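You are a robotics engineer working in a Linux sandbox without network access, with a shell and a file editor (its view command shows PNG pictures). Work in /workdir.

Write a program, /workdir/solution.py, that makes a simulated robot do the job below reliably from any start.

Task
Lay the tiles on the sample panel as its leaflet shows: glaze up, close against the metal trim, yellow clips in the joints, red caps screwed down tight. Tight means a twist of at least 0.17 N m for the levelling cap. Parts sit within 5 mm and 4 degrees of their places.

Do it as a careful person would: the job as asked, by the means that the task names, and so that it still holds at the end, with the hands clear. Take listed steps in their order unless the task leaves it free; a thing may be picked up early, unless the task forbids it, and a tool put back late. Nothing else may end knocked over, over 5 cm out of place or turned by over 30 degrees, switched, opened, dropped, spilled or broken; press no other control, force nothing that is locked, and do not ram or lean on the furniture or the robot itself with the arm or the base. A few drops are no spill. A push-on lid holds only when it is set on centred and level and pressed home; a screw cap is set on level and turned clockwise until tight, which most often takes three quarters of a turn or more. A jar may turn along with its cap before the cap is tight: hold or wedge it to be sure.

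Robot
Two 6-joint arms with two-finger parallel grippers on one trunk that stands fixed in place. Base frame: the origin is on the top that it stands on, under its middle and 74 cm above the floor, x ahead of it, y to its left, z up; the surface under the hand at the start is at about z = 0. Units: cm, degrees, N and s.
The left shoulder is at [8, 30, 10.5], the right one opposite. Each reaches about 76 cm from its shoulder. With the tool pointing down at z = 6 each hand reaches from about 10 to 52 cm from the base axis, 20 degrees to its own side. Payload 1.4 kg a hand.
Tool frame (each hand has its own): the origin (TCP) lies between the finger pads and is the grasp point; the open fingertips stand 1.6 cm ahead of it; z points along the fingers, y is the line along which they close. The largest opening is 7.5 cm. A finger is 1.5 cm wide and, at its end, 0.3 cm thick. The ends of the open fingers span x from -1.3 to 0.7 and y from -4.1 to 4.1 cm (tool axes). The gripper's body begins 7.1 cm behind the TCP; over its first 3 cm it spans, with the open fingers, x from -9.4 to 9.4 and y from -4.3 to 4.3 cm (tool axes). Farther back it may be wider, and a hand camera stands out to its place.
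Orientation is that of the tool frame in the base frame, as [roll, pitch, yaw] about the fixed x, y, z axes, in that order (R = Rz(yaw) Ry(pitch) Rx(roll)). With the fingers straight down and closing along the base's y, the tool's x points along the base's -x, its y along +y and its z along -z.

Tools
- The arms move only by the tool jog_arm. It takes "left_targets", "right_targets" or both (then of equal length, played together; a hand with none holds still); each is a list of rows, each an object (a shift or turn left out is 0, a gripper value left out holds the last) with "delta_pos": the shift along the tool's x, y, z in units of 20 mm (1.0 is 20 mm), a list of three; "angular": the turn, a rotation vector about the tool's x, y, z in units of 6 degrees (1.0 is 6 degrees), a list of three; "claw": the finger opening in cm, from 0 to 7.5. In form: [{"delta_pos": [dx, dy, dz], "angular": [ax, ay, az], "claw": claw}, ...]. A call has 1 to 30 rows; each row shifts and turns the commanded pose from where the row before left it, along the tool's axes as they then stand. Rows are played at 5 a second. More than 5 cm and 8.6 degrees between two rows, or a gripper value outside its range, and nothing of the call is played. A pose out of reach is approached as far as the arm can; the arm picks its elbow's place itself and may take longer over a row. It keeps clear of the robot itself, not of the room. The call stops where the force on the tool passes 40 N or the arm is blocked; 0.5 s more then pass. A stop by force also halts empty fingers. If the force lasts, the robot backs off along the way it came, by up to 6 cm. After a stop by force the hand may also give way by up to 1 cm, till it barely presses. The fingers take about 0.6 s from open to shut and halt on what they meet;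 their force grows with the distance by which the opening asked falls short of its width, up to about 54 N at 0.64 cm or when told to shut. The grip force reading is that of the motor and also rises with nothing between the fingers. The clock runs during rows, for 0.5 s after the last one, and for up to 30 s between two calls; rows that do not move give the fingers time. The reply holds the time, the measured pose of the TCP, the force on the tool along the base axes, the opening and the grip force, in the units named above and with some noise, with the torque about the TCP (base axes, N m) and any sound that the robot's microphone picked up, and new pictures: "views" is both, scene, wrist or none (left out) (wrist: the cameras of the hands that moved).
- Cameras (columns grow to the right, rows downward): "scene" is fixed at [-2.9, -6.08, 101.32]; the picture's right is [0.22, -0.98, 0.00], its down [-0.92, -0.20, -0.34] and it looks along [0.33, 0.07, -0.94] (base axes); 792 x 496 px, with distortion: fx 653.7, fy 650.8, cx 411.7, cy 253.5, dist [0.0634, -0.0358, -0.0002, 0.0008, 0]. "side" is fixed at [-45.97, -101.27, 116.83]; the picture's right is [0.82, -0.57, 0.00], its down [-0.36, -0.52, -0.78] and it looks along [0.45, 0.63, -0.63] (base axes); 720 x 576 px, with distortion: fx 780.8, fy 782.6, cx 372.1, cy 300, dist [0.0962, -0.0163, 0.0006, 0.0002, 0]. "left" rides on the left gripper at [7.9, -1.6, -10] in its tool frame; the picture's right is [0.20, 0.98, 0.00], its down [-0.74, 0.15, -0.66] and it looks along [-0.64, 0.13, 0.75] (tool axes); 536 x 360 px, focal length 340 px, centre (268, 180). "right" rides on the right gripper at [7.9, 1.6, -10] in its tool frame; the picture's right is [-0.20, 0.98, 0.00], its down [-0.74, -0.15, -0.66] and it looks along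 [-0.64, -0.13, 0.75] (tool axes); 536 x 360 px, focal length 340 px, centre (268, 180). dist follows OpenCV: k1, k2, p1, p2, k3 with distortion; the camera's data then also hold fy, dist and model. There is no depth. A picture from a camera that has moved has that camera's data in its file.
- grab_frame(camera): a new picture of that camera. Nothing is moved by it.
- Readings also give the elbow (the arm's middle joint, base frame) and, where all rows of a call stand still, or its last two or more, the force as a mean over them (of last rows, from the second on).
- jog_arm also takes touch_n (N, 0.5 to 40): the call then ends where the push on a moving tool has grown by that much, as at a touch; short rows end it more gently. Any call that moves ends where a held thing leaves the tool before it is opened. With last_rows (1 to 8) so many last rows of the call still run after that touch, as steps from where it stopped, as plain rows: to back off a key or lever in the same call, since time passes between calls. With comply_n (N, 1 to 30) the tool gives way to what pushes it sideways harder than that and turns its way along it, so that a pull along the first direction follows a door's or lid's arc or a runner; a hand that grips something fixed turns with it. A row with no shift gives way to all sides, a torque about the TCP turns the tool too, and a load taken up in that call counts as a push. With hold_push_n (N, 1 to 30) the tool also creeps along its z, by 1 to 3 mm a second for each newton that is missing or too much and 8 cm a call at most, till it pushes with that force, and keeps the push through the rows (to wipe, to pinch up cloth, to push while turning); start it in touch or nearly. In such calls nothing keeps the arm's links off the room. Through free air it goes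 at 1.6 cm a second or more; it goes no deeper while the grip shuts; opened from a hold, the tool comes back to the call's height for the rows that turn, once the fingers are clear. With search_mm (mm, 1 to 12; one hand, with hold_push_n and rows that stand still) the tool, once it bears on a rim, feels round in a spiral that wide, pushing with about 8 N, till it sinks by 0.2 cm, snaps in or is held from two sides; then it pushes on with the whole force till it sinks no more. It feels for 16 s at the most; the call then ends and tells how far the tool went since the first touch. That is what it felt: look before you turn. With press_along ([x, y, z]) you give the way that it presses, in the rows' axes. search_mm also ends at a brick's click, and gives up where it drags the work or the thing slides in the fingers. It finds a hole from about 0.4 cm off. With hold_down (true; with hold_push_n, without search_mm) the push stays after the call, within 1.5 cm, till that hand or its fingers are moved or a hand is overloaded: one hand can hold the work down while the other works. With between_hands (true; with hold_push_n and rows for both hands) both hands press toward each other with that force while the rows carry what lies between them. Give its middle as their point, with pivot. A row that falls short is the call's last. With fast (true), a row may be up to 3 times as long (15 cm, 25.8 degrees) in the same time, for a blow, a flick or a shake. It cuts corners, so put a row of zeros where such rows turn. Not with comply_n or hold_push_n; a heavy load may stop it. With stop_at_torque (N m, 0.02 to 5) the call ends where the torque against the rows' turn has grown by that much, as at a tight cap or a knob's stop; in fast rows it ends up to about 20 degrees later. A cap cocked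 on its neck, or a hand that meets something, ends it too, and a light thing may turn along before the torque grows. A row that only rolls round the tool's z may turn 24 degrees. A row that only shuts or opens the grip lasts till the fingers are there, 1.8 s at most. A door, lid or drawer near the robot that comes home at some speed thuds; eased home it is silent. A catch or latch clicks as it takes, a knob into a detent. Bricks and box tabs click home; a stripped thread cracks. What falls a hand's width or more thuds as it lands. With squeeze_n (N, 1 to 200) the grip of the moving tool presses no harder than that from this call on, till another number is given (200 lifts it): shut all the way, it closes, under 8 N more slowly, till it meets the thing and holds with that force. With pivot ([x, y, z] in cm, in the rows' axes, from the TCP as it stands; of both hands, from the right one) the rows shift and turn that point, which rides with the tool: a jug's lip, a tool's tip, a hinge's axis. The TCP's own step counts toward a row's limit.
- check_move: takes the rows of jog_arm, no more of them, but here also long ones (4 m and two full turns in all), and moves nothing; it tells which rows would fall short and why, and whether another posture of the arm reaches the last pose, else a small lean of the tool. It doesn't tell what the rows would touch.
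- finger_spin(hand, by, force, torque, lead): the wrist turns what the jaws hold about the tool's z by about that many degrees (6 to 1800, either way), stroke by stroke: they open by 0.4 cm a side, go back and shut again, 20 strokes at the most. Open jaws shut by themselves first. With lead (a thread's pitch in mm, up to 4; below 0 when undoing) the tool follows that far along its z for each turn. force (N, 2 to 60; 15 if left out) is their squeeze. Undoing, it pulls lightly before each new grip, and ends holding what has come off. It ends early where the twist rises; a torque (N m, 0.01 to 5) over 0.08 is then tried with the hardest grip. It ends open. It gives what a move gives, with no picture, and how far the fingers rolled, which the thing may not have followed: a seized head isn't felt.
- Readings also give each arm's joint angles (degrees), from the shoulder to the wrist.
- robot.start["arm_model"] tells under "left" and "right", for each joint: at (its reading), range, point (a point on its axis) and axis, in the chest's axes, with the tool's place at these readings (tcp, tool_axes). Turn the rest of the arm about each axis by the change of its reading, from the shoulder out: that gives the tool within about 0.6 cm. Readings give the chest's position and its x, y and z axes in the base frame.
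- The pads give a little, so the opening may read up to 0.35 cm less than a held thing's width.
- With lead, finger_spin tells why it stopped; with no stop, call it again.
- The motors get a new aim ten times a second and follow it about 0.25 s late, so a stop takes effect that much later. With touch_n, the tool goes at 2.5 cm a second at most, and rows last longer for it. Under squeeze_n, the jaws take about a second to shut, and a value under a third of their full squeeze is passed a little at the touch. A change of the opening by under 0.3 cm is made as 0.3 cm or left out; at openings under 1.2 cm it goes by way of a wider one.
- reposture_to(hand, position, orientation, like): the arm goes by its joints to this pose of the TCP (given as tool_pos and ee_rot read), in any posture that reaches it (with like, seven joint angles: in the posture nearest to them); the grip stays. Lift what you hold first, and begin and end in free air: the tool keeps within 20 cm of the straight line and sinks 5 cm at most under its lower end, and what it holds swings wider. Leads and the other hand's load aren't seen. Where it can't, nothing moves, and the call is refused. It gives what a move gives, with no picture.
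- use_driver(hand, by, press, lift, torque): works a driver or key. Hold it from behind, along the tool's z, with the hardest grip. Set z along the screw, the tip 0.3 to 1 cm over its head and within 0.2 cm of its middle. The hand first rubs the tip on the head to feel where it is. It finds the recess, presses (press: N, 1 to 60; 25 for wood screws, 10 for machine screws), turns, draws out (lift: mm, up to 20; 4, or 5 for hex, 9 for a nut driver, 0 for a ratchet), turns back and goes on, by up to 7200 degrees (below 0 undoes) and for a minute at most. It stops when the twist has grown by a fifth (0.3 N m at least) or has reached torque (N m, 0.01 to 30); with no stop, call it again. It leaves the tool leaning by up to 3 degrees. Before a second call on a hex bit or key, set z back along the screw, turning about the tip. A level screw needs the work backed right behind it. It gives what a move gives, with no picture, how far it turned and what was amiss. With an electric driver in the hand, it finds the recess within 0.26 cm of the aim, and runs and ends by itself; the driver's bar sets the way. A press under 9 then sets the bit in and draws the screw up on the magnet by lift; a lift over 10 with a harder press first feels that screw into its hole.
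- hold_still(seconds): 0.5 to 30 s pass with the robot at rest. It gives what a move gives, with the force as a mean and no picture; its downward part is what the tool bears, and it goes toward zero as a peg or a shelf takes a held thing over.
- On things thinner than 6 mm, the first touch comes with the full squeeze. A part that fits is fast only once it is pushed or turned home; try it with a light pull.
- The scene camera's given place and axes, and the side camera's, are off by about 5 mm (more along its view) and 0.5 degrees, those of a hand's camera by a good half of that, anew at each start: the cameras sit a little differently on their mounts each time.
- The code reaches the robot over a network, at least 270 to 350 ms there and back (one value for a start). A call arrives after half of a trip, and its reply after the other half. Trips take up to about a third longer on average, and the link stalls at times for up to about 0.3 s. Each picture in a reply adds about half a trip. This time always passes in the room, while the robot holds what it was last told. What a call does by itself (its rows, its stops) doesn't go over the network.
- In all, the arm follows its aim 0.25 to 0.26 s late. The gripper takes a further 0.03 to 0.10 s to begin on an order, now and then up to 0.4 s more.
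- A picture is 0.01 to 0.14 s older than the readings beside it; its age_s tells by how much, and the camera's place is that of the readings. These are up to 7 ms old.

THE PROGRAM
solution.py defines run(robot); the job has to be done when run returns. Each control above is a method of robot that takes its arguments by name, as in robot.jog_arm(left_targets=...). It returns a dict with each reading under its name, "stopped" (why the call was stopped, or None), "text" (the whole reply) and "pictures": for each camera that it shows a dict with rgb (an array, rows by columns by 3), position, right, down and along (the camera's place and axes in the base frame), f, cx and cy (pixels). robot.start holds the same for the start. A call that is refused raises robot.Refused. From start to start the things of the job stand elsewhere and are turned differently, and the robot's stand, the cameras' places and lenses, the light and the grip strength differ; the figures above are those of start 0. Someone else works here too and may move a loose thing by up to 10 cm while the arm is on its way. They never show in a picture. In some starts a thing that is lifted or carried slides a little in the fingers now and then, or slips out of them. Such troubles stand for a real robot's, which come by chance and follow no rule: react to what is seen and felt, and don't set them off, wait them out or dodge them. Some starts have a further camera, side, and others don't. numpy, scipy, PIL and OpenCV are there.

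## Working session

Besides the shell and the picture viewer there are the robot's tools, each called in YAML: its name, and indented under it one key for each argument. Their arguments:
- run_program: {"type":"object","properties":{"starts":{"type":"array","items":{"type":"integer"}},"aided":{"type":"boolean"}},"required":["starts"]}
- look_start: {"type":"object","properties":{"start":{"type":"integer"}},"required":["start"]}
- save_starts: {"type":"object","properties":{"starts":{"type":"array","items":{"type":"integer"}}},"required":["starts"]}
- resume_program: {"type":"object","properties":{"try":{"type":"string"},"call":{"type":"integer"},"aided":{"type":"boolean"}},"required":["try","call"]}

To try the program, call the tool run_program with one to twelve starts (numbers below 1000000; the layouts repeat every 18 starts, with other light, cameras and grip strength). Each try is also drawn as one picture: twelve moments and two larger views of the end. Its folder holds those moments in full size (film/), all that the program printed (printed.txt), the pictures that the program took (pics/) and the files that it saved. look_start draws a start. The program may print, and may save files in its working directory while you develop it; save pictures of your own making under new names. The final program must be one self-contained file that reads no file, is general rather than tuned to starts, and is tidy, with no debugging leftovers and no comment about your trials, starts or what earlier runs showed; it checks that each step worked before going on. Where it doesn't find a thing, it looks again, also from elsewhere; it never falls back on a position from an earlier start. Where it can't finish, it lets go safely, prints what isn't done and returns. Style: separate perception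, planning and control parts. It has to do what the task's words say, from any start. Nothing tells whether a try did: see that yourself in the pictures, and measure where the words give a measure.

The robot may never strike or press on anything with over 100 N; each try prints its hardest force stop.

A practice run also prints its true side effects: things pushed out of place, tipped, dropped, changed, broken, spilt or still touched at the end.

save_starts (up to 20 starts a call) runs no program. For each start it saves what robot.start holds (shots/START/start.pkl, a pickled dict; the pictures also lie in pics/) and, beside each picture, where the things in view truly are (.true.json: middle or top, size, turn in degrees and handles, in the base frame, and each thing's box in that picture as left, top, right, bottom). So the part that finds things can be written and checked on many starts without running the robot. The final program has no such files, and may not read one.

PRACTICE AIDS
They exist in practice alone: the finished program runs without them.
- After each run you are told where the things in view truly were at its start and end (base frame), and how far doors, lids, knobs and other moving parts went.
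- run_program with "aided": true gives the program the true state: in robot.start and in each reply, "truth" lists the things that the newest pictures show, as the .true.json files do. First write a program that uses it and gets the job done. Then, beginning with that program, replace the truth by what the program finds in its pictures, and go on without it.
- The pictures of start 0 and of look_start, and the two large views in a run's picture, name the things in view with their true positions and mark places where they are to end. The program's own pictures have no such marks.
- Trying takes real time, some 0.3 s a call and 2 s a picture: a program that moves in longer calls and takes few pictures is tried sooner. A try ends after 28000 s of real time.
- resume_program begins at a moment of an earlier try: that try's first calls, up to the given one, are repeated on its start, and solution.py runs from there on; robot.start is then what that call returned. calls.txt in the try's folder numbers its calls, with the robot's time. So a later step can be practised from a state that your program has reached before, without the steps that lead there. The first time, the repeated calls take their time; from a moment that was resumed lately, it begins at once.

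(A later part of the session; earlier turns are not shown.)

View /workdir/dev/mont0.png

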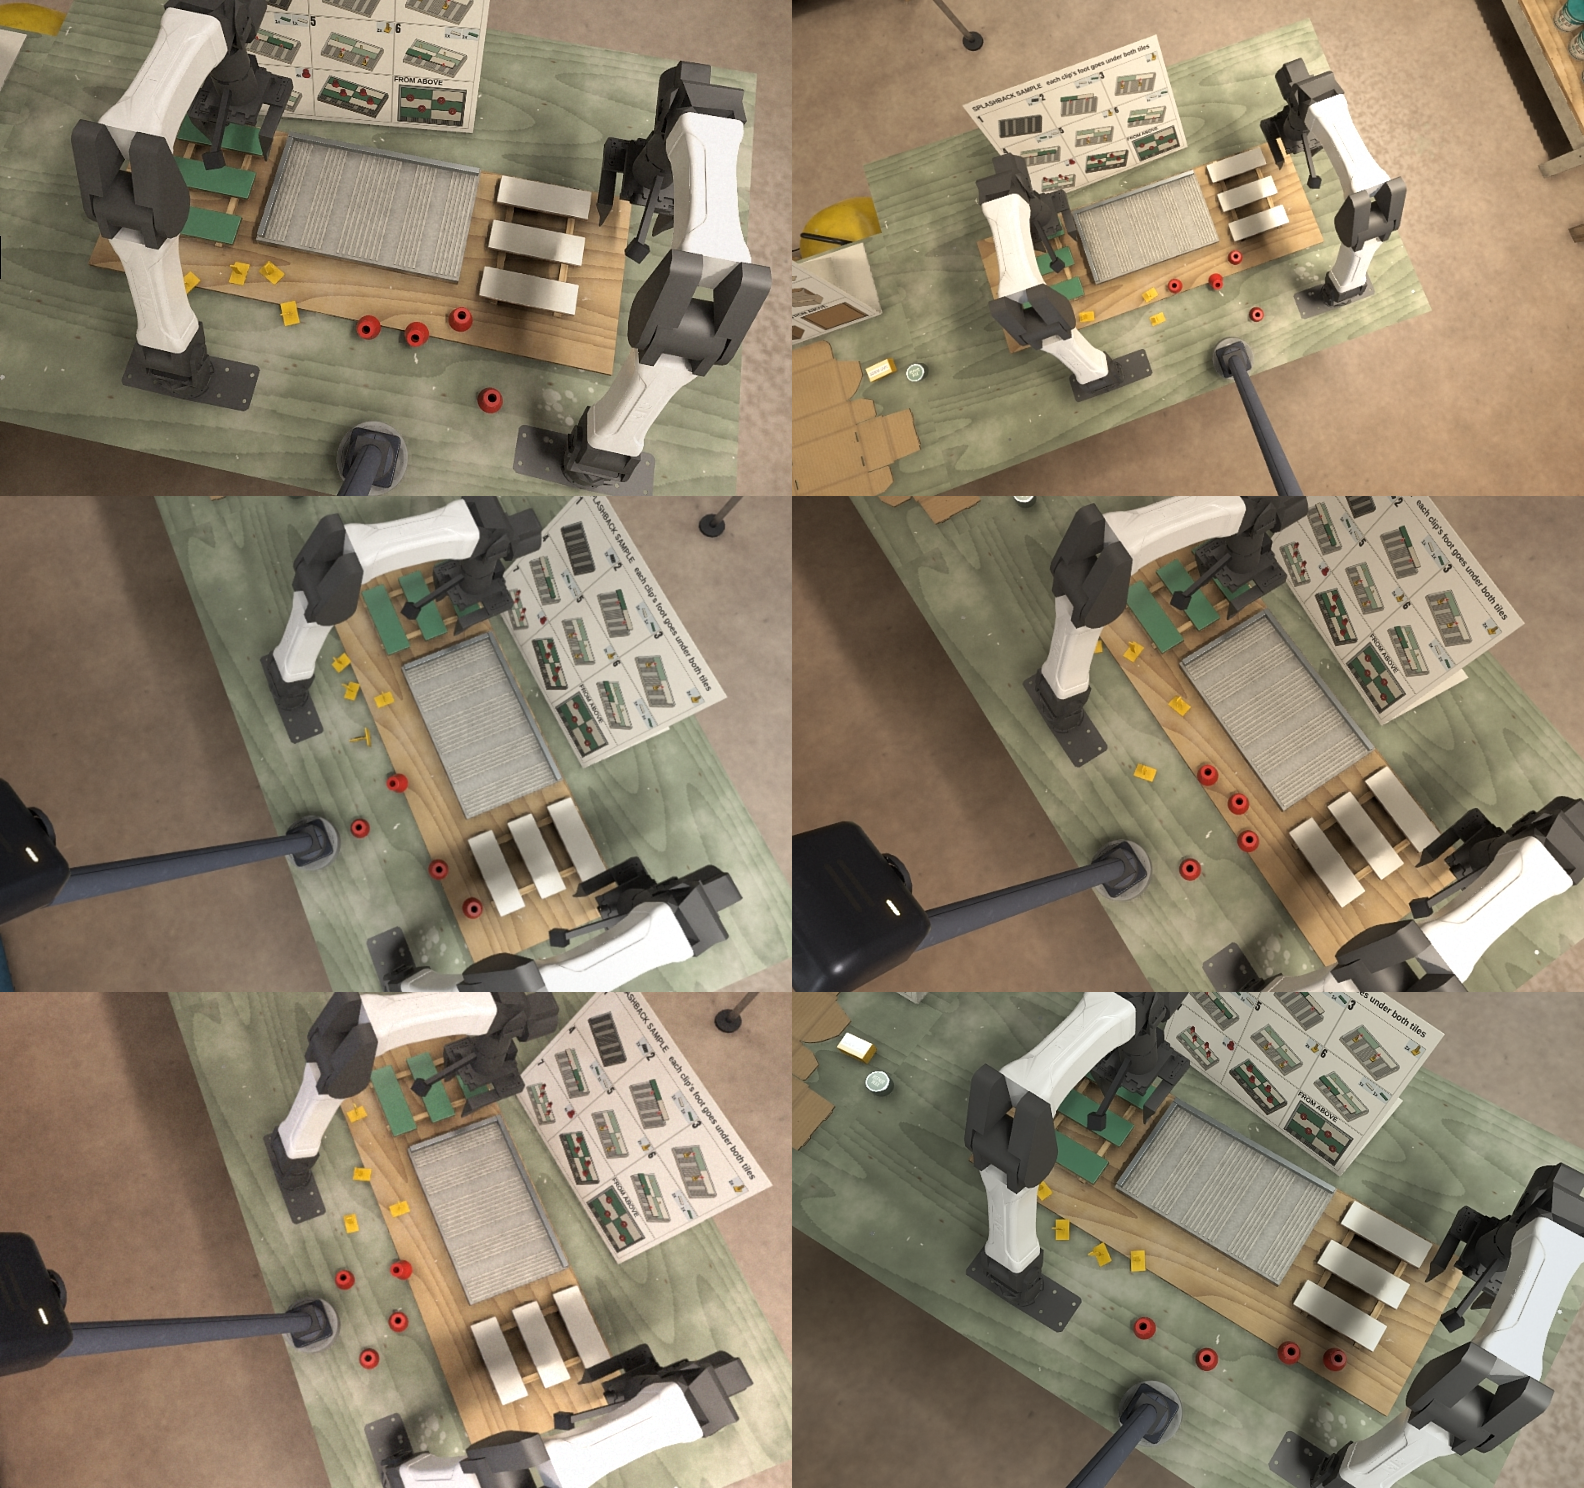

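View /workdir/dev/mont2.png

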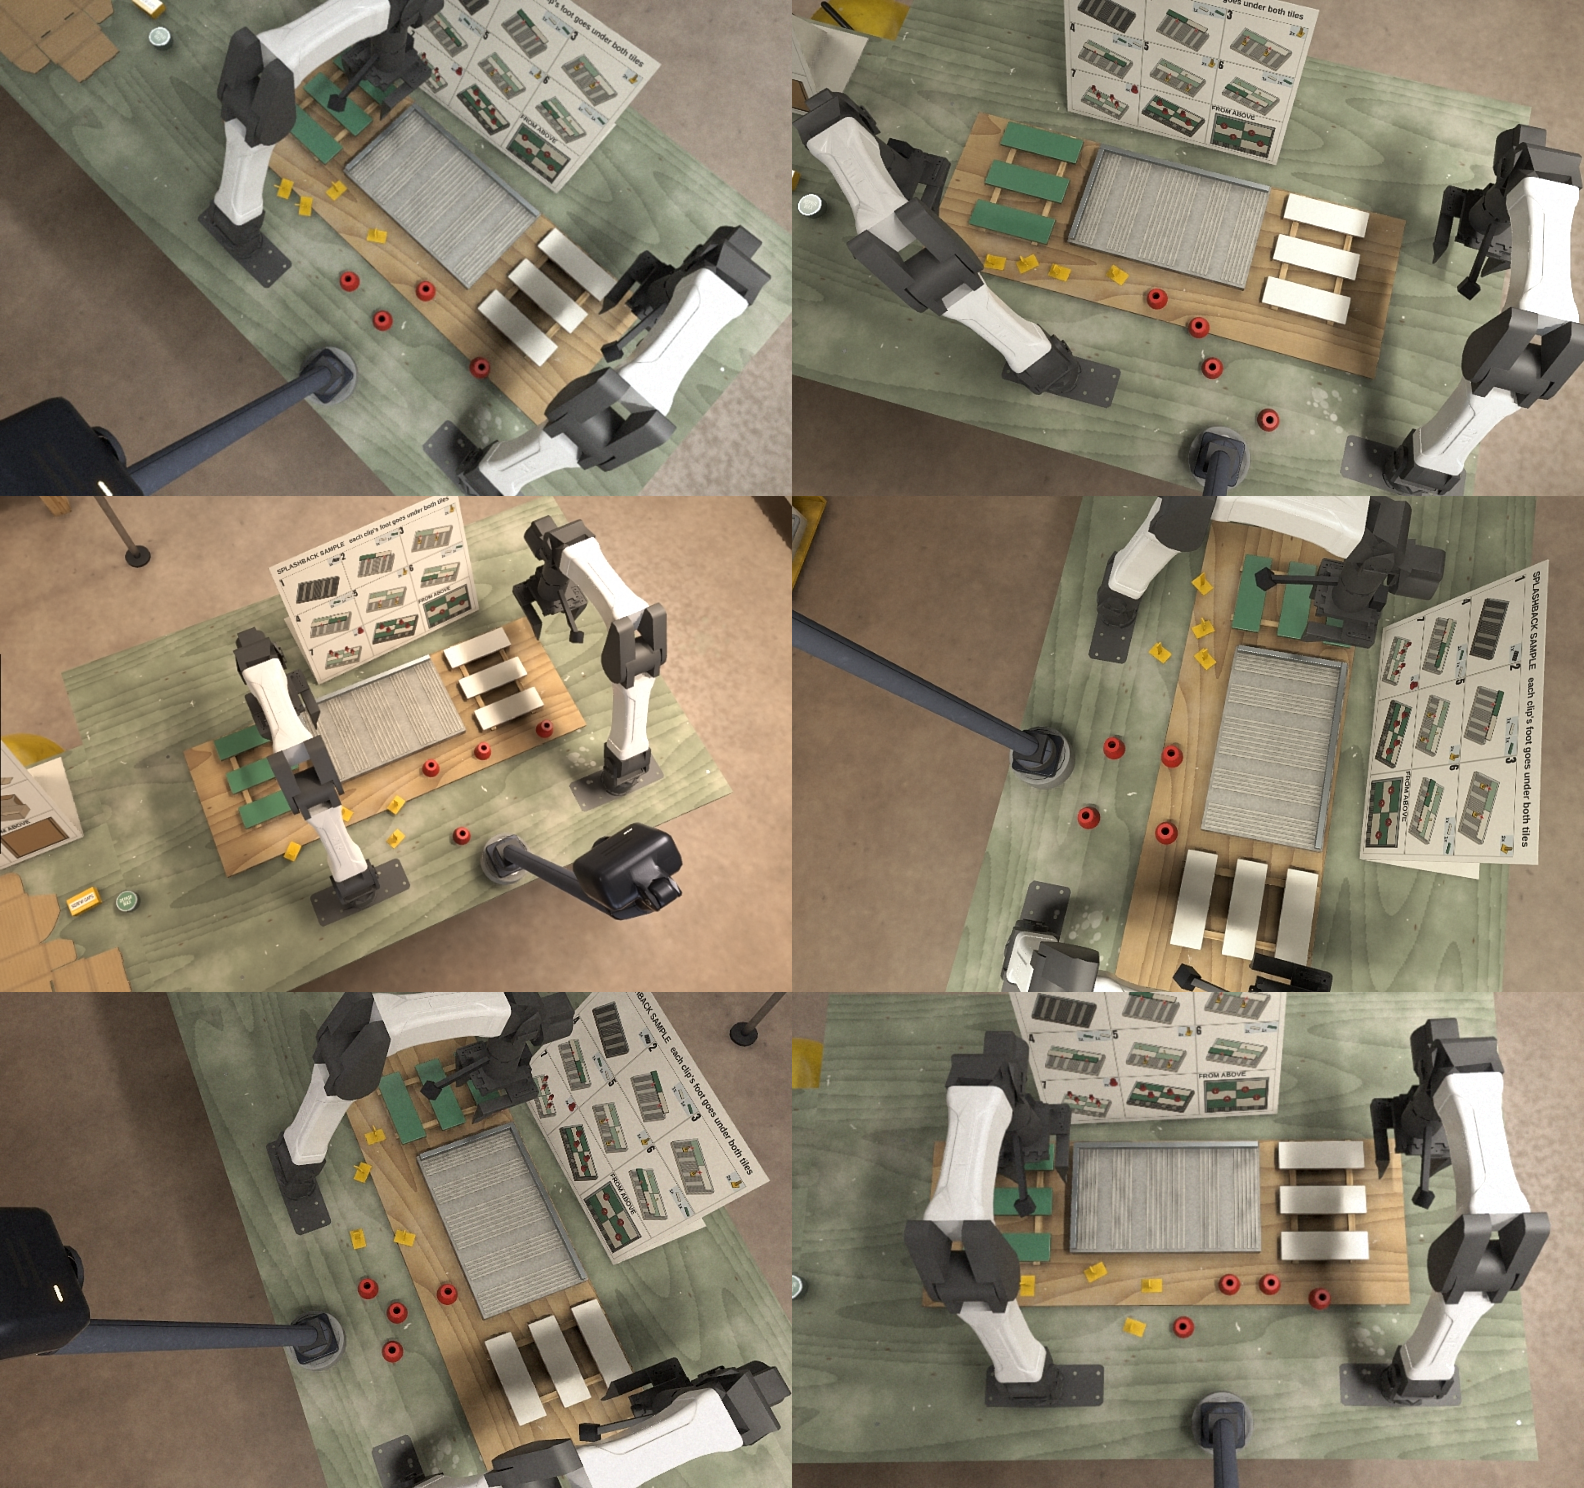

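```bash
cd /workdir; cat > dev/leaf.py <<'E'
import json,pickle,numpy as np,cv2
def proj(p,X):
    X=np.asarray(X,float).reshape(-1,3)
    R=np.array([p['right'],p['down'],p['along']])
    c=(X-p['position'])@R.T
    x=c[:,0]/c[:,2];y=c[:,1]/c[:,2]
    d=p.get('dist',[0]*5);r2=x*x+y*y
    k=1+d[0]*r2+d[1]*r2*r2
    return np.c_[x*k*p['f']+p['cx'],y*k*p.get('fy',p['f'])+p['cy']]
d=pickle.load(open('shots/15/start.pkl','rb'))
im=d['pictures']['scene']['rgb'][...,::-1]
c=im[50:390,550:780]
c=cv2.rotate(c,cv2.ROTATE_90_COUNTERCLOCKWISE)
cv2.imwrite('dev/l15.png',cv2.resize(c,None,fx=4.5,fy=4.5,interpolation=cv2.INTER_CUBIC))
out=[]
for s in range(18):
    d=pickle.load(open(f'shots/{s}/start.pkl','rb'))
    t=json.load(open(f'shots/{s}/pics/000_scene.true.json'))
    pc=[th for th in t['things'] if 'panel' in th['name']][0]['centre']
    p=d['pictures']['scene']
    ys=np.linspace(pc[1]+25,pc[1]-25,500);xs=np.linspace(68,48,200)
    Y,X=np.meshgrid(ys,xs)
    Z=(X-53)*0.9
    uv=proj(p,np.c_[X.ravel(),Y.ravel(),Z.ravel()]).reshape(200,500,2).astype(np.float32)
    out.append(cv2.remap(p['rgb'][...,::-1].copy(),uv[...,0],uv[...,1],cv2.INTER_CUBIC))
cv2.imwrite('dev/leafs.png',np.vstack([np.hstack(out[i*3:i*3+3]) for i in range(6)]))
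E
python3 dev/leaf.py
```

```text
(no output)
```

View /workdir/dev/l15.png

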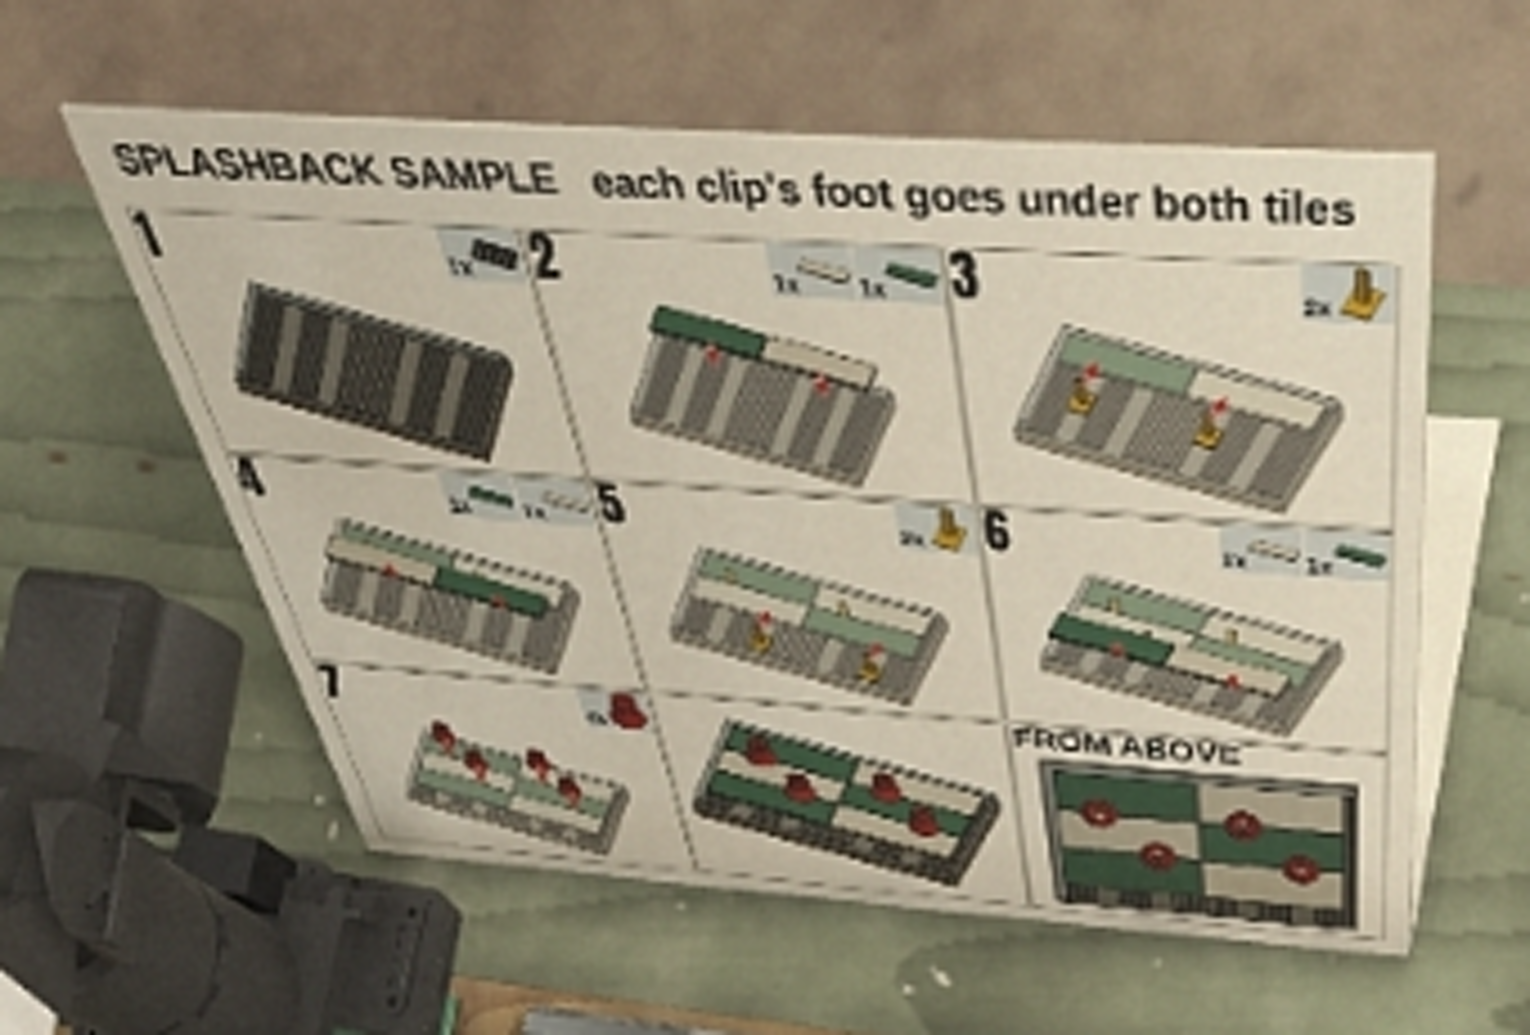

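View /workdir/dev/leafs.png

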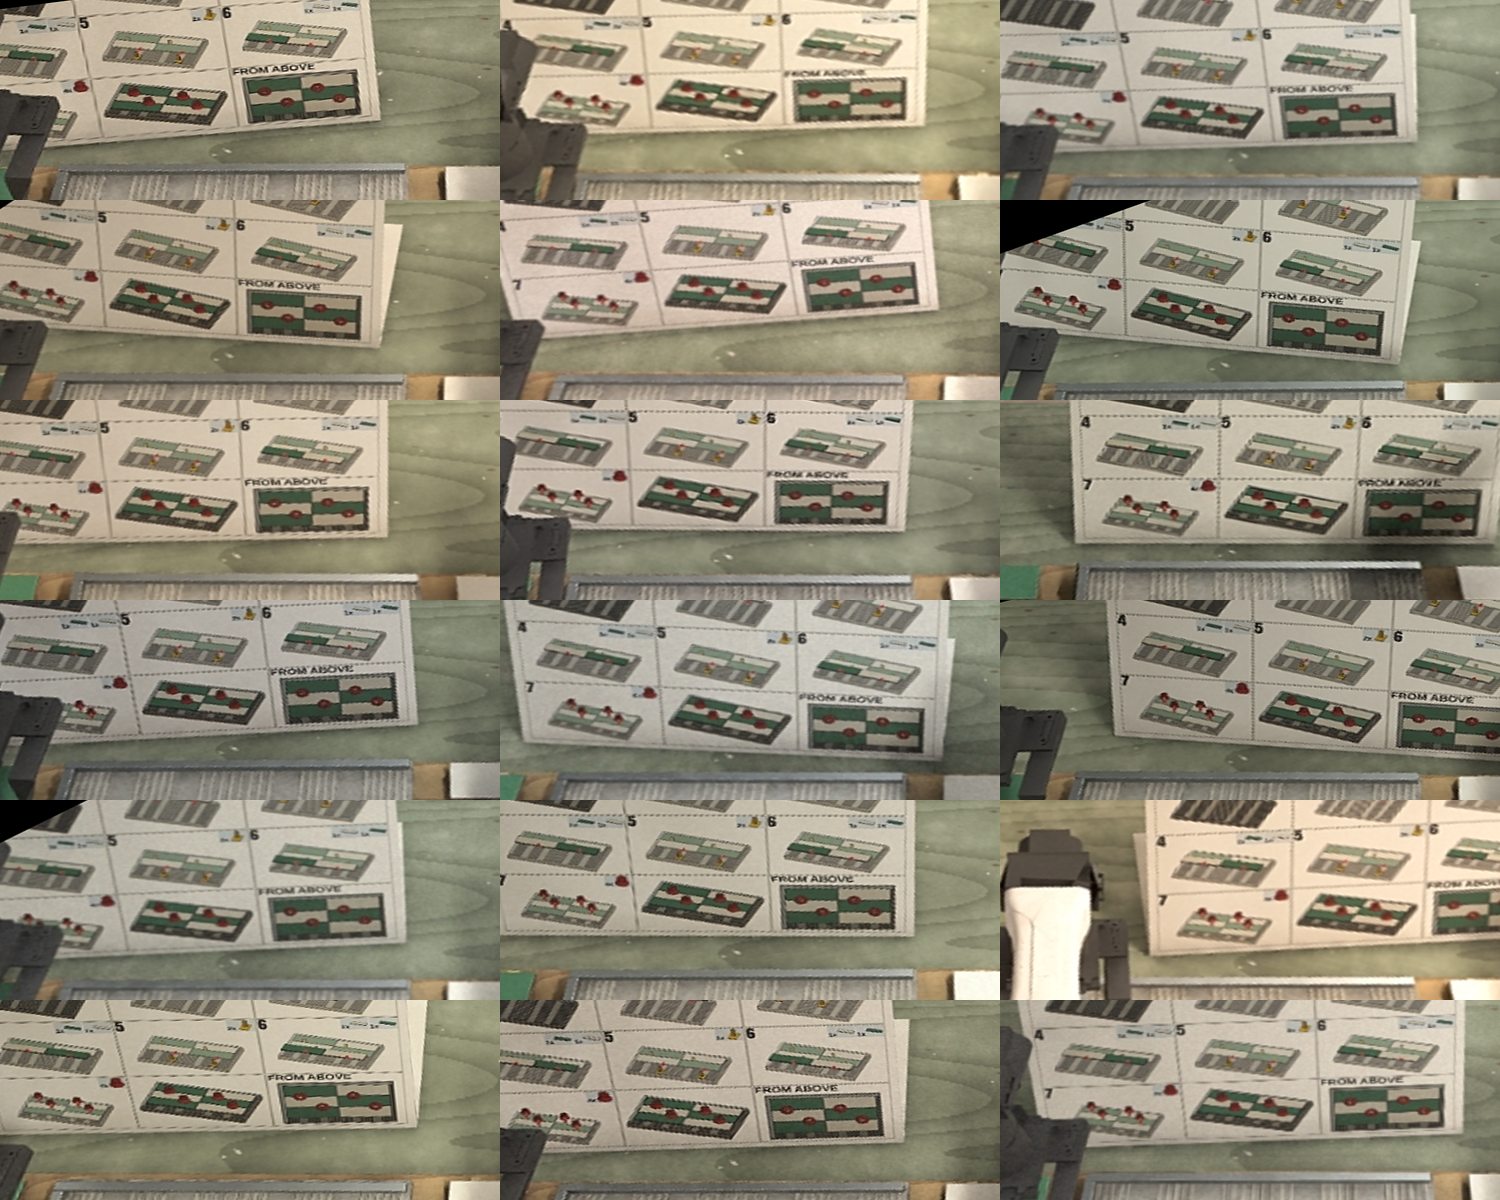

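```bash
cd /workdir
cat > dev/kin.py <<'E'
import numpy as np,pickle
from scipy.spatial.transform import Rotation as Rot
class Chain:
    def __init__(s,start,hand):
        m=start['arm_model'][hand]
        idx=[i for i,a in enumerate(m['axis']) if np.linalg.norm(a)>0.5]
        s.idx=idx
        ch=np.array(start['chest position']);
        s.at=np.array(m['at'])[idx];s.rng=np.array(m['range'])[idx]
        s.pt=np.array(m['point'])[idx]+ch;s.ax=np.array(m['axis'])[idx];s.ax/=np.linalg.norm(s.ax,axis=1)[:,None]
        s.T0=np.eye(4);s.T0[:3,3]=np.array(m['tcp'])+ch;s.T0[:3,:3]=Rot.from_matrix(np.array(m['tool_axes']).T).as_matrix()
    def fk(s,q,full=False):
        T=np.eye(4);P=[];A=[]
        for i in range(6):
            P.append(T[:3,:3]@s.pt[i]+T[:3,3]);A.append(T[:3,:3]@s.ax[i])
            R=Rot.from_rotvec(s.ax[i]*np.radians(q[i]-s.at[i])).as_matrix()
            G=np.eye(4);G[:3,:3]=R;G[:3,3]=s.pt[i]-R@s.pt[i]
            T=T@G
        T=T@s.T0
        return (T,np.array(P),np.array(A)) if full else T
    def ik(s,T,q=None):
        q=s.at.copy() if q is None else np.array(q,float)
        for it in range(80):
            C,P,A=s.fk(q,True)
            e=np.r_[T[:3,3]-C[:3,3],20*Rot.from_matrix(T[:3,:3]@C[:3,:3].T).as_rotvec()]
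            if np.linalg.norm(e)<1e-2:break
            J=np.vstack([np.cross(A,C[:3,3]-P).T,20*A.T])
            dq=np.degrees(np.linalg.solve(J.T@J+0.5*np.eye(6),J.T@e))
            dq*=min(1,20/np.abs(dq).max())
            q=np.clip(q+dq,s.rng[:,0],s.rng[:,1])
        return q,np.linalg.norm(e)
def pose(p,yaw,lean=(0,0)):
    R=Rot.from_rotvec(np.radians([lean[0],lean[1],0])).as_matrix()@Rot.from_euler('z',yaw,degrees=True).as_matrix()@np.diag([-1,1,-1.])
    T=np.eye(4);T[:3,:3]=R;T[:3,3]=p;return T
if __name__=='__main__':
    d=pickle.load(open('shots/0/start.pkl','rb'))
    c=Chain(d,'left')
    np.set_printoptions(precision=1,suppress=True,linewidth=200)
    print(c.fk(c.at)); 
    for yaw,lean in[(0,(0,0)),(-90,(0,0)),(90,(0,0)),(-90,(-20,0)),(-90,(-35,0)),(0,(0,-20))]:
        print('yaw',yaw,lean)
        for x in (50,45,40,35,30,25,20,15,10):
            print(x,''.join('#' if c.ik(pose([x,y,4],yaw,lean))[1]<0.05 else '.' for y in range(60,-41,-5)))
    print('   '+''.join(str(abs(y)//10) if y%10==0 else ' ' for y in range(60,-41,-5)))
E
python3 dev/kin.py
```

```text
[[-1.  -0.  -0.  39.8]
 [-0.   1.  -0.  29.7]
 [ 0.  -0.  -1.  11.8]
 [ 0.   0.   0.   1. ]]
yaw 0 (0, 0)
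50 ....#####............
45 ..#########..........
40 #############........
35 ##############.......
30 ###############......
25 ###############......
20 ################.....
15 ################.....
10 ################.....
yaw -90 (0, 0)
50 .#########...........
45 .###########.........
40 ..###########........
35 ...###########.......
30 ...###########.......
25 ....###########......
20 ....###########......
15 .....##########......
10 .....###########.....
yaw 90 (0, 0)
50 ...#########.........
45 .###########.........
40 ###########..........
35 ##########...........
30 ##########...........
25 #########............
20 #########............
15 ########.............
10 ########.............
yaw -90 (-20, 0)
50 ...#########.........
45 ...###########.......
40 ...############......
35 ....############.....
30 ....############.....
25 .....############....
20 .....############....
15 ......###########....
10 .......##########....
yaw -90 (-35, 0)
50 .....#########.......
45 ....###########......
40 .....###########.....
35 .....############....
30 ......############...
25 ......############...
20 ......############...
15 .......############..
10 ........###########..
yaw 0 (0, -20)
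50 #############........
45 ##############.......
40 ###############......
35 ###############......
30 ################.....
25 ################.....
20 ################.....
15 #################....
10 ################.....
   6 5 4 3 2 1 0 1 2 3 4
```

```bash
cd /workdir; cat > dev/base0.py <<'E'
import numpy as np,pickle,cv2
from scipy.spatial.transform import Rotation as Rot
np.set_printoptions(precision=2,suppress=True,linewidth=200)
def pose(p,yaw,lean=(0,0)):
    R=Rot.from_rotvec(np.radians([lean[0],lean[1],0])).as_matrix()@Rot.from_euler('z',yaw,degrees=True).as_matrix()@np.diag([-1,1,-1.])
    T=np.eye(4);T[:3,:3]=R;T[:3,3]=p;return T
def readpose(r,h):
    T=np.eye(4);T[:3,:3]=Rot.from_euler('xyz',r[h+'_ee_rot'],degrees=True).as_matrix();T[:3,3]=r[h+'_tool_pos'];return T
LOG=[]
class Arm:
    def __init__(s,robot,h):
        s.r=robot;s.h=h;s.last=robot.start;s.cmd=readpose(robot.start,h)
    def rows(s,A,B,step=2.5,ang=6):
        rv=Rot.from_matrix(A[:3,:3].T@B[:3,:3]).as_rotvec()
        n=max(1,int(np.ceil(max(np.linalg.norm(B[:3,3]-A[:3,3])/step,np.degrees(np.linalg.norm(rv))/ang))))
        out=[]
        for i in range(n):
            R=A[:3,:3]@Rot.from_rotvec(rv*i/n).as_matrix()
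            out.append({'delta_pos':list(R.T@(B[:3,3]-A[:3,3])/n/2),'angular':list(np.degrees(rv)/n/6)})
        return out
    def jog(s,rows,**k):
        for i in range(0,len(rows),30):
            kk=dict(k)
            if i+30<len(rows): kk.pop('views',None)
            s.last=s.r.jog_arm(**{s.h+'_targets':rows[i:i+30]},**kk)
        LOG.append((s.h,s.cmd.copy(),s.last))
        return s.last
    def go(s,T,claw=None,step=2.5,**k):
        rows=s.rows(s.cmd,T,step)
        if claw is not None: rows[0]['claw']=claw
        s.cmd=T.copy()
        r=s.jog(rows,**k);s.rep()
        return r
    def rep(s):
        r=s.last;M=readpose(r,s.h)
        print(s.h,'t',r['time'],'cmd',s.cmd[:3,3],'err',M[:3,3]-s.cmd[:3,3],np.degrees(Rot.from_matrix(M[:3,:3]@s.cmd[:3,:3].T).as_rotvec()),'F',r[s.h+'_ft_force'],r[s.h+'_grip_width'],r['stopped'])
def save(): pickle.dump(LOG,open('log.pkl','wb'))
E
cat dev/base0.py > solution.py; cat >> solution.py <<'E'
def run(robot):
    L=Arm(robot,'left');R=Arm(robot,'right')
    LOG.append(('start',None,robot.start))
    for i in range(3):
        r=L.jog([{'delta_pos':[0,0,0]}]);L.rep()
    print(r['text'])
    print(list(r.keys()))
    L.go(pose([38,28,16],0))
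    for p,yaw,lean in [([40,20,14],0,(0,0)),([43,21,8],0,(0,0)),([36,8,9],0,(0,0)),([43,0,9],0,(0,-20)),([34,18,7],0,(0,-30)),([38,18,12],-60,(0,0)),([40,14,8],-90,(0,0)),([40,16,20],-90,(0,0)),([40,20,16],0,(0,0)),([40,23,8],80,(0,0)),([36,36,10],80,(0,0)),([30,30,14],0,(0,0)),([25,26,9],0,(0,0)),([24,26,8],-70,(0,0)),([24,26,8],70,(0,0)),([22,22,12],0,(0,0)),([20,5,9],0,(0,0)),([20,5,9],-70,(0,0)),([22,-7,8],-70,(0,0))]:
        r=L.go(pose(p,yaw,lean),views='wrist')
    print(r['text'])
    print(r['truth'])
    save()
E
```

```text
(no output)
```

run_program:
  starts: [0]
  aided: true

```text
start 0: the program ran to its end; ended at 58 s after 23 calls; force stops 0; side effects: none; picture: runs/003_start0/film.png
truly, at the start (base frame, cm): tile sample panel middle [38.5, 9.5, 2.7], turned -90.0 degrees; green brick tile middle [46.0, 37.0, 2.2], turned -90.0 degrees; white brick tile middle [46.0, -18.0, 2.2], turned -90.0 degrees; white brick tile middle [37.8, -18.0, 2.2], turned -90.0 degrees; green brick tile middle [37.8, 37.0, 2.2], turned -90.0 degrees; green brick tile middle [29.6, 37.0, 2.2], turned -90.0 degrees; white brick tile middle [29.6, -18.0, 2.2], turned -90.0 degrees; levelling clip middle [19.6, 35.0, 2.9], turned 61.0 degrees; levelling clip middle [23.0, 27.5, 2.9], turned -90.0 degrees; levelling clip middle [24.2, 22.5, 2.9], turned -28.0 degrees; levelling clip middle [17.9, 17.9, 2.5], turned 113.0 degrees; levelling cap middle [18.3, 5.3, 2.1], turned -112.0 degrees; levelling cap middle [18.7, -2.3, 2.2], turned -138.0 degrees; levelling cap middle [23.0, -8.5, 2.4], turned -90.0 degrees; levelling cap middle [11.9, -15.2, 1.5], turned 164.0 degrees; tile sample kit board middle [34.5, 9.5, 0.9], turned -90.0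 degrees
truly, at the end (base frame, cm): tile sample panel middle [37.4, 14.8, 2.7], turned -91.0 degrees; green brick tile middle [45.8, 38.6, 2.2], turned -91.0 degrees; white brick tile middle [46.0, -18.0, 2.2], turned -90.0 degrees; white brick tile middle [37.8, -18.0, 2.2], turned -90.0 degrees; green brick tile middle [37.6, 38.8, 2.2], turned -91.0 degrees; green brick tile middle [29.4, 38.9, 2.2], turned -91.0 degrees; white brick tile middle [29.6, -18.0, 2.2], turned -90.0 degrees; levelling clip middle [19.6, 35.0, 2.9], turned 61.0 degrees; levelling clip middle [23.0, 27.5, 2.9], turned -90.0 degrees; levelling clip middle [24.2, 22.5, 2.9], turned -28.0 degrees; levelling clip middle [17.9, 17.9, 2.5], turned 114.0 degrees; levelling cap middle [18.3, 5.3, 2.1], turned -112.0 degrees; levelling cap middle [16.7, -9.0, 1.5], turned 151.0 degrees; levelling cap middle [23.0, -8.5, 2.4], turned -90.0 degrees; levelling cap middle [11.9, -15.2, 1.5], turned 164.0 degrees; tile sample kit board middle [34.5, 9.5, 0.9], turned -90.0 degrees
ght_torque: [0.01, 0.0, -0.01]
right_grip_width: 7.5
right_grasp_force: 0.2
right_joint angles: [0.4, 26.6, 0.0, 72.9, 83.0, 89.8, 0.4]
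right_elbow: [19.79, -29.89, 34.11]
left joints allow a turn about the tool's z of: [120.0, -120.0]
chest position: [-0.01, -0.01, 10.51]
chest axes: [[1.0, 0.0, 0.0], [0.0, 1.0, 0.0], [0.0, 0.0, 1.0]]
[{'name': 'tile sample panel', 'centre': [37.4, 14.8, 2.7], 'size': [33.0, 20.0, 3.5], 'yaw': -91.0, 'tilt': 0, 'foot_top_z': [0.9, 4.4]}, {'name': 'green brick tile', 'centre': [45.8, 38.6, 2.2], 'size': [15.0, 5.0, 0.9], 'yaw': -91.0, 'tilt': 0, 'foot_top_z': [1.7, 2.6]}, {'name': 'white brick tile', 'centre': [46.0, -18.0, 2.2], 'size': [15.0, 5.0, 0.9], 'yaw': -90.0, 'tilt': 0, 'foot_top_z': [1.7, 2.6]}, {'name': 'white brick tile', 'centre': [37.8, -18.0, 2.2], 'size': [15.0, 5.0, 0.9], 'yaw': -90.0, 'tilt': 0, 'foot_top_z': [1.7, 2.6]}, {'name': 'green brick tile', 'centre': [37.6, 38.8, 2.2], 'size': [15.0, 5.0, 0.9], 'yaw': -91.0, 'tilt': 0, 'foot_top_z': [1.7, 2.6]}, {'name': 'green brick tile', 'centre': [29.4, 38.9, 2.2], 'size': [15.0, 5.0, 0.9], 'yaw': -91.0, 'tilt': 0, 'foot_top_z': [1.7, 2.6]}, {'name': 'white brick tile', 'centre': [29.6, -18.0, 2.2], 'size': [15.0, 5.0, 0.9], 'yaw': -90.0, 'tilt': 0, 'foot_top_z': [1.7, 2.6]}, {'name': 'levelling clip', 'centre': [19.6, 35.0, 2.9], 'size': [2.4, 3.6, 4.0], 'yaw': 61.0, 'tilt': 0, 'foot_top_z': [0.9, 4.9]}, {'name': 'levelling clip', 'centre': [23.0, 27.5, 2.9], 'size': [2.4, 3.6, 4.0], 'yaw': -90.0, 'tilt': 0, 'foot_top_z': [0.9, 4.9]}, {'name': 'levelling clip', 'centre': [24.2, 22.5, 2.9], 'size': [2.4, 3.6, 4.0], 'yaw': -28.0, 'tilt': 0, 'foot_top_z': [0.9, 4.9]}, {'name': 'levelling clip', 'centre': [17.9, 17.9, 2.5], 'size': [2.4, 3.6, 4.0], 'yaw': 114.0, 'tilt': 16, 'foot_top_z': [0.0, 5.0]}, {'name': 'levelling cap', 'centre': [18.3, 5.3, 2.1], 'size': [3.7, 3.7, 3.0], 'yaw': -112.0, 'tilt': 20, 'foot_top_z':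 [-0.2, 4.3]}, {'name': 'levelling cap', 'centre': [16.7, -9.0, 1.5], 'size': [3.7, 3.7, 3.0], 'yaw': 151.0, 'tilt': 0, 'foot_top_z': [0.0, 3.0]}, {'name': 'levelling cap', 'centre': [23.0, -8.5, 2.4], 'size': [3.7, 3.7, 3.0], 'yaw': -90.0, 'tilt': 0, 'foot_top_z': [0.9, 3.9]}, {'name': 'levelling cap', 'centre': [11.9, -15.2, 1.5], 'size': [3.7, 3.7, 3.0], 'yaw': 164.0, 'tilt': 0, 'foot_top_z': [0.0, 3.0]}, {'name': 'tile sample kit board', 'centre': [34.5, 9.5, 0.9], 'size': [84.0, 30.0, 1.7], 'yaw': -90.0, 'tilt': 0, 'foot_top_z': [0.0, 1.7]}]
```

```bash
cd /workdir; ls runs/003_start0 runs/003_start0/pics runs/003_start0/film | head -80 | tr '\n' ' '; cut -c1-220 runs/003_start0/printed.txt | head -50; cat runs/003_start0/calls.txt | cut -c1-150 | head -8
```

```text
runs/003_start0: calls.txt film film.png log.pkl pics printed.txt solution.py  runs/003_start0/film: 00_0s.png 01_6s.png 02_12s.png 03_18s.png 04_26s.png 05_32s.png 06_32s.png 07_37s.png 08_47s.png 09_52s.png 10_58s.png 11_58s.png  runs/003_start0/pics: 000_left.json 000_left.png 000_right.json 000_right.png 000_scene.json 000_scene.png 000_side.json 000_side.png 005_left.json 005_left.png 007_left.json 007_left.png 008_left.json 008_left.png 009_left.json 009_left.png 011_left.json 011_left.png 012_left.json 012_left.png 014_left.json 014_left.png 015_left.json 015_left.png 016_left.json 016_left.png 018_left.json 018_left.png 019_left.json 019_left.png 021_left.json 021_left.png 022_left.json 022_left.png 024_left.json 024_left.png 025_left.json 025_left.png 027_left.json 027_left.png 028_left.json 028_left.png 030_left.json 030_left.png 031_left.json 031_left.png left t 0.9 cmd [39.82 29.74 11.78] err [ 0.01 -0.01  0.  ] [ 0.   0.  -0.1] F [0.6, 0.2, -0.2] 7.5 None
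left t 1.9 cmd [39.82 29.74 11.78] err [ 0.01 -0.01  0.  ] [ 0.   0.  -0.1] F [-0.5, -0.1, 0.2] 7.5 None
left t 3.0 cmd [39.82 29.74 11.78] err [ 0.01 -0.01  0.  ] [ 0.   0.  -0.1] F [0.9, -0.2, -0.8] 7.5 None
time: 3.0
left_tool_pos: [39.83, 29.73, 11.78]
left_ee_rot: [-179.9, -1.2, -180.0]
left_ft_force: [0.9, -0.2, -0.8]
left_mean force: [-0.05, -0.29, 0.18]
left_torque: [0.01, -0.01, 0.02]
left_grip_width: 7.5
left_grasp_force: 0.1
left_joint angles: [0.4, 25.9, 0.0, 74.5, 80.7, 89.9, 0.4]
left_elbow: [19.51, 29.91, 34.19]
right_tool_pos: [39.52, -29.65, 12.17]
right_ee_rot: [179.8, -2.5, -180.0]
right_ft_force: [0.2, 0.2, 0.4]
right_mean force: [-0.25, -0.05, 0.0]
right_torque: [-0.02, 0.02, 0.0]
right_grip_width: 7.5
right_grasp_force: 0.0
right_joint angles: [0.4, 26.6, 0.0, 72.9, 83.0, 89.8, 0.4]
right_elbow: [19.79, -29.89, 34.11]
left joints allow a turn about the tool's z of: [120.0, -120.0]
chest position: [-0.01, -0.01, 10.51]
chest axes: [[1.0, 0.0, 0.0], [0.0, 1.0, 0.0], [0.0, 0.0, 1.0]]
['stopped', 'text', 'time', 'left_tool_pos', 'left_ee_rot', 'left_ft_force', 'left_mean force', 'left_torque', 'left_grip_width', 'left_grasp_force', 'left_joint angles', 'left_elbow', 'right_tool_pos', 'right_ee_rot', '
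left t 4.2 cmd [38. 28. 16.] err [ 0.01  0.05 -0.21] [-0.2  0.3  0. ] F [-1.1, 0.1, -0.8] 7.5 None
left t 5.8 cmd [40. 20. 14.] err [-0.07  0.03  0.11] [-0.3 -0.1 -0. ] F [-1.1, 0.9, 0.2] 7.5 None
left t 7.4 cmd [43. 21.  8.] err [ 0.03 -0.09  0.26] [-0.4 -0.4  0.1] F [0.6, 0.5, -0.2] 7.5 None
left t 9.6 cmd [36.  8.  9.] err [-0.11 -0.06 -0.22] [-0.3  0.4  0. ] F [-1.4, 1.2, -1.1] 7.5 None
left t 11.6 cmd [43.  0.  9.] err [-0.03  0.11  0.23] [-0.19  0.2  -0.37] F [-2.2, 2.9, -1.0] 7.5 None
left t 14.4 cmd [34. 18.  7.] err [-0.07 -0.1   0.02] [0.17 0.3  0.2 ] F [0.2, -1.0, 0.5] 7.5 None
left t 17.8 cmd [38. 18. 12.] err [-0.01  0.1   0.01] [ 0.  -0.   0.4] F [-1.3, 1.1, -1.4] 7.5 None
left t 19.8 cmd [40. 14.  8.] err [-0.06  0.1   0.09] [0.1 0.4 0.3] F [-1.3, 1.3, -0.3] 7.5 None
left t 21.6 cmd [40. 16. 20.] err [ 0.01 -0.92 -5.25] [-0.1  0.1  0.1] F [-1.3, 1.0, -0.5] 7.5 None
left t 25.7 cmd [40. 20. 16.] err [-0.13 -0.86 -5.08] [-0.1 -0.1 -0.3] F [2.4, -0.2, -0.5] 7.5 None
left t 29.7 cmd [40. 23.  8.] err [-0.28 -2.   -2.94] [-3.52 -0.38 -0.57] F [0.9, -1.2, 10.0] 7.5 None
left t 31.9 cmd [36. 36. 10.] err [ 1.22 -5.91 -3.65] [-12.61  -2.58   0.99] F [2.9, -2.7, 7.4] 7.47 None
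left t 35.7 cmd [30. 30. 14.] err [ 0.04 -0.76 -5.04] [-0.1 -0.5  0.5] F [-0.2, 0.4, 0.1] 7.5 None
left t 37.5 cmd [25. 26.  9.] err [-0.01 -0.85 -4.98] [-0.2 -0.   0.2] F [1.1, -0.2, 0.3] 7.5 None
left t 40.9 cmd [24. 26.  8.] err [-1.19  0.87 -4.45] [4.48 1.72 2.  ] F [-1.6, 2.9, 4.1] 7.5 None
left t 46.7 cmd [24. 26.  8.] err [-1.05 -1.74 -4.65] [-2.87  1.74 -2.02] F [-2.0, -2.9, 1.8] 7.5 None
left t 50.0 cmd [22. 22. 12.] err [-0.06 -0.74 -5.11] [-0.3 -0.3  0.1] F [0.1, 1.5, -0.7] 7.5 None
left t 52.4 cmd [20.  5.  9.] err [-0.23 -0.71 -5.  ] [-0.5  0.1 -0.2] F [-1.4, 1.2, -0.1] 7.5 None
left t 55.8 cmd [20.  5.  9.] err [ 0.04 -0.85 -4.97] [-0.31 -0.33  0.4 ] F [0.8, -2.3, 0.6] 7.5 None
left t 57.8 cmd [22. -7.  8.] err [-0.03 -0.69 -4.74] [-0.5  -0.08 -0.1 ] F [-0.8, 3.0, -0.4] 7.5 None
time: 57.8
left_tool_pos: [21.97, -7.69, 3.26]
left_ee_rot: [-179.9, 0.5, 109.9]
left_ft_force: [-0.8, 3.0, -0.4]
1 0.9 s jog_arm
2 1.9 s jog_arm
3 3.0 s jog_arm
4 4.2 s jog_arm
5 5.8 s jog_arm
6 7.4 s jog_arm
7 9.6 s jog_arm
8 11.6 s jog_arm
```

View /workdir/runs/003_start0/film.png

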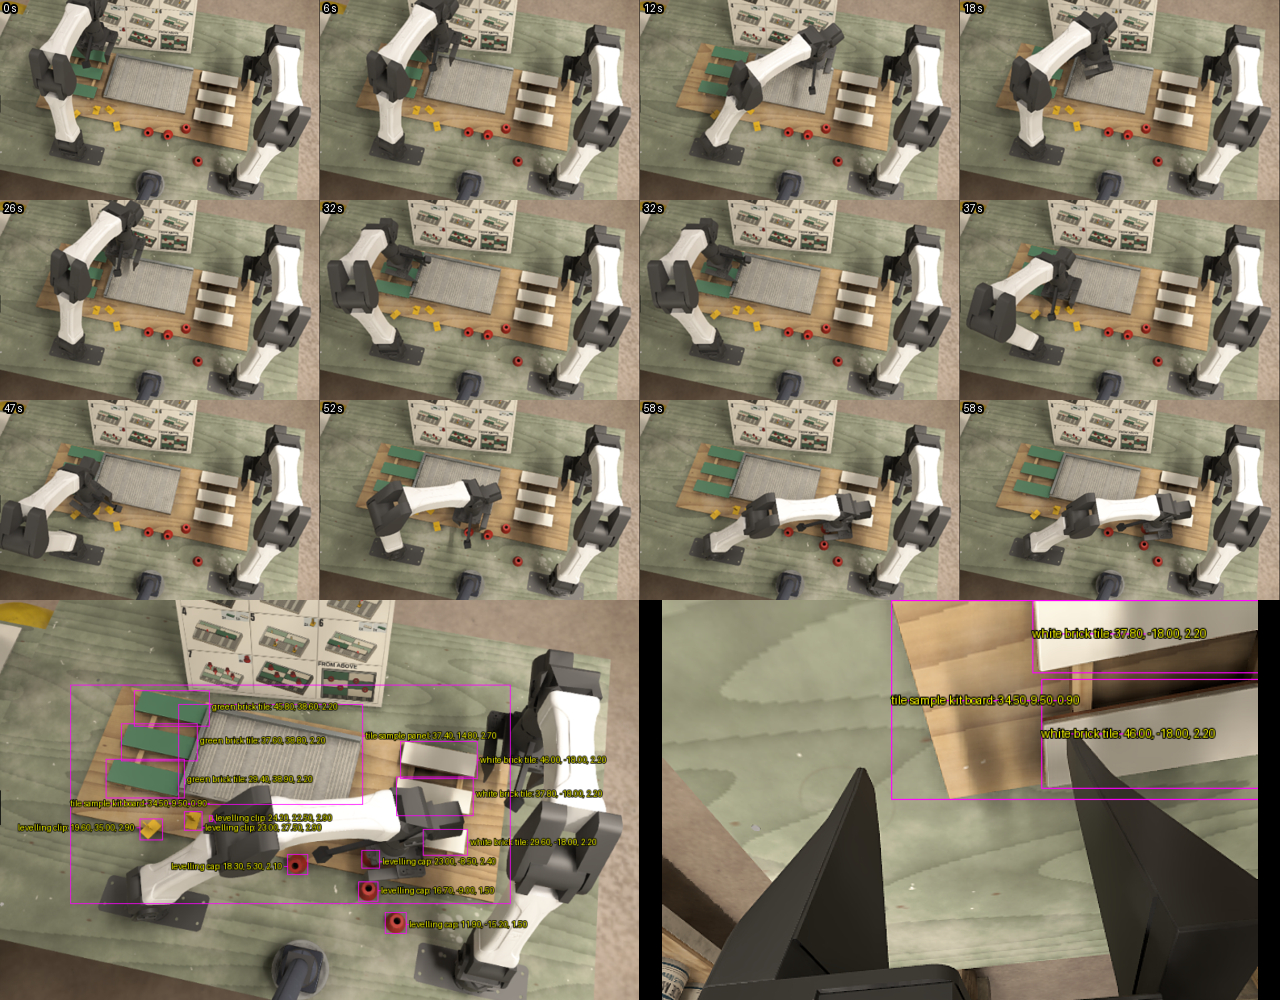

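```bash
cd /workdir; cat > dev/mont.py <<'E'
import sys,cv2,glob,numpy as np,os
# usage: mont.py out cols scale files...
out,cols,sc=sys.argv[1],int(sys.argv[2]),float(sys.argv[3])
ims=[]
for f in sys.argv[4:]:
    im=cv2.imread(f)
    if 'left' in f or 'right' in f: im=im[::-1,::-1].copy()
    im=cv2.resize(im,(int(536*sc),int(360*sc)),interpolation=cv2.INTER_CUBIC if sc>1 else cv2.INTER_AREA)
    cv2.putText(im,os.path.basename(f)[:-4],(3,14),0,0.5,(255,255,0),1);ims.append(im)
while len(ims)%cols: ims.append(np.zeros_like(ims[0]))
cv2.imwrite(out,np.vstack([np.hstack(ims[i:i+cols]) for i in range(0,len(ims),cols)]))
E
P=runs/003_start0/pics; python3 dev/mont.py dev/m.png 2 1.4 $P/005_left.png $P/007_left.png $P/008_left.png $P/011_left.png $P/012_left.png $P/014_left.png;  python3 dev/mont.py dev/m2.png 2 1.4 $P/021_left.png $P/022_left.png $P/024_left.png $P/027_left.png $P/028_left.png $P/031_left.png
```

```text
(no output)
```

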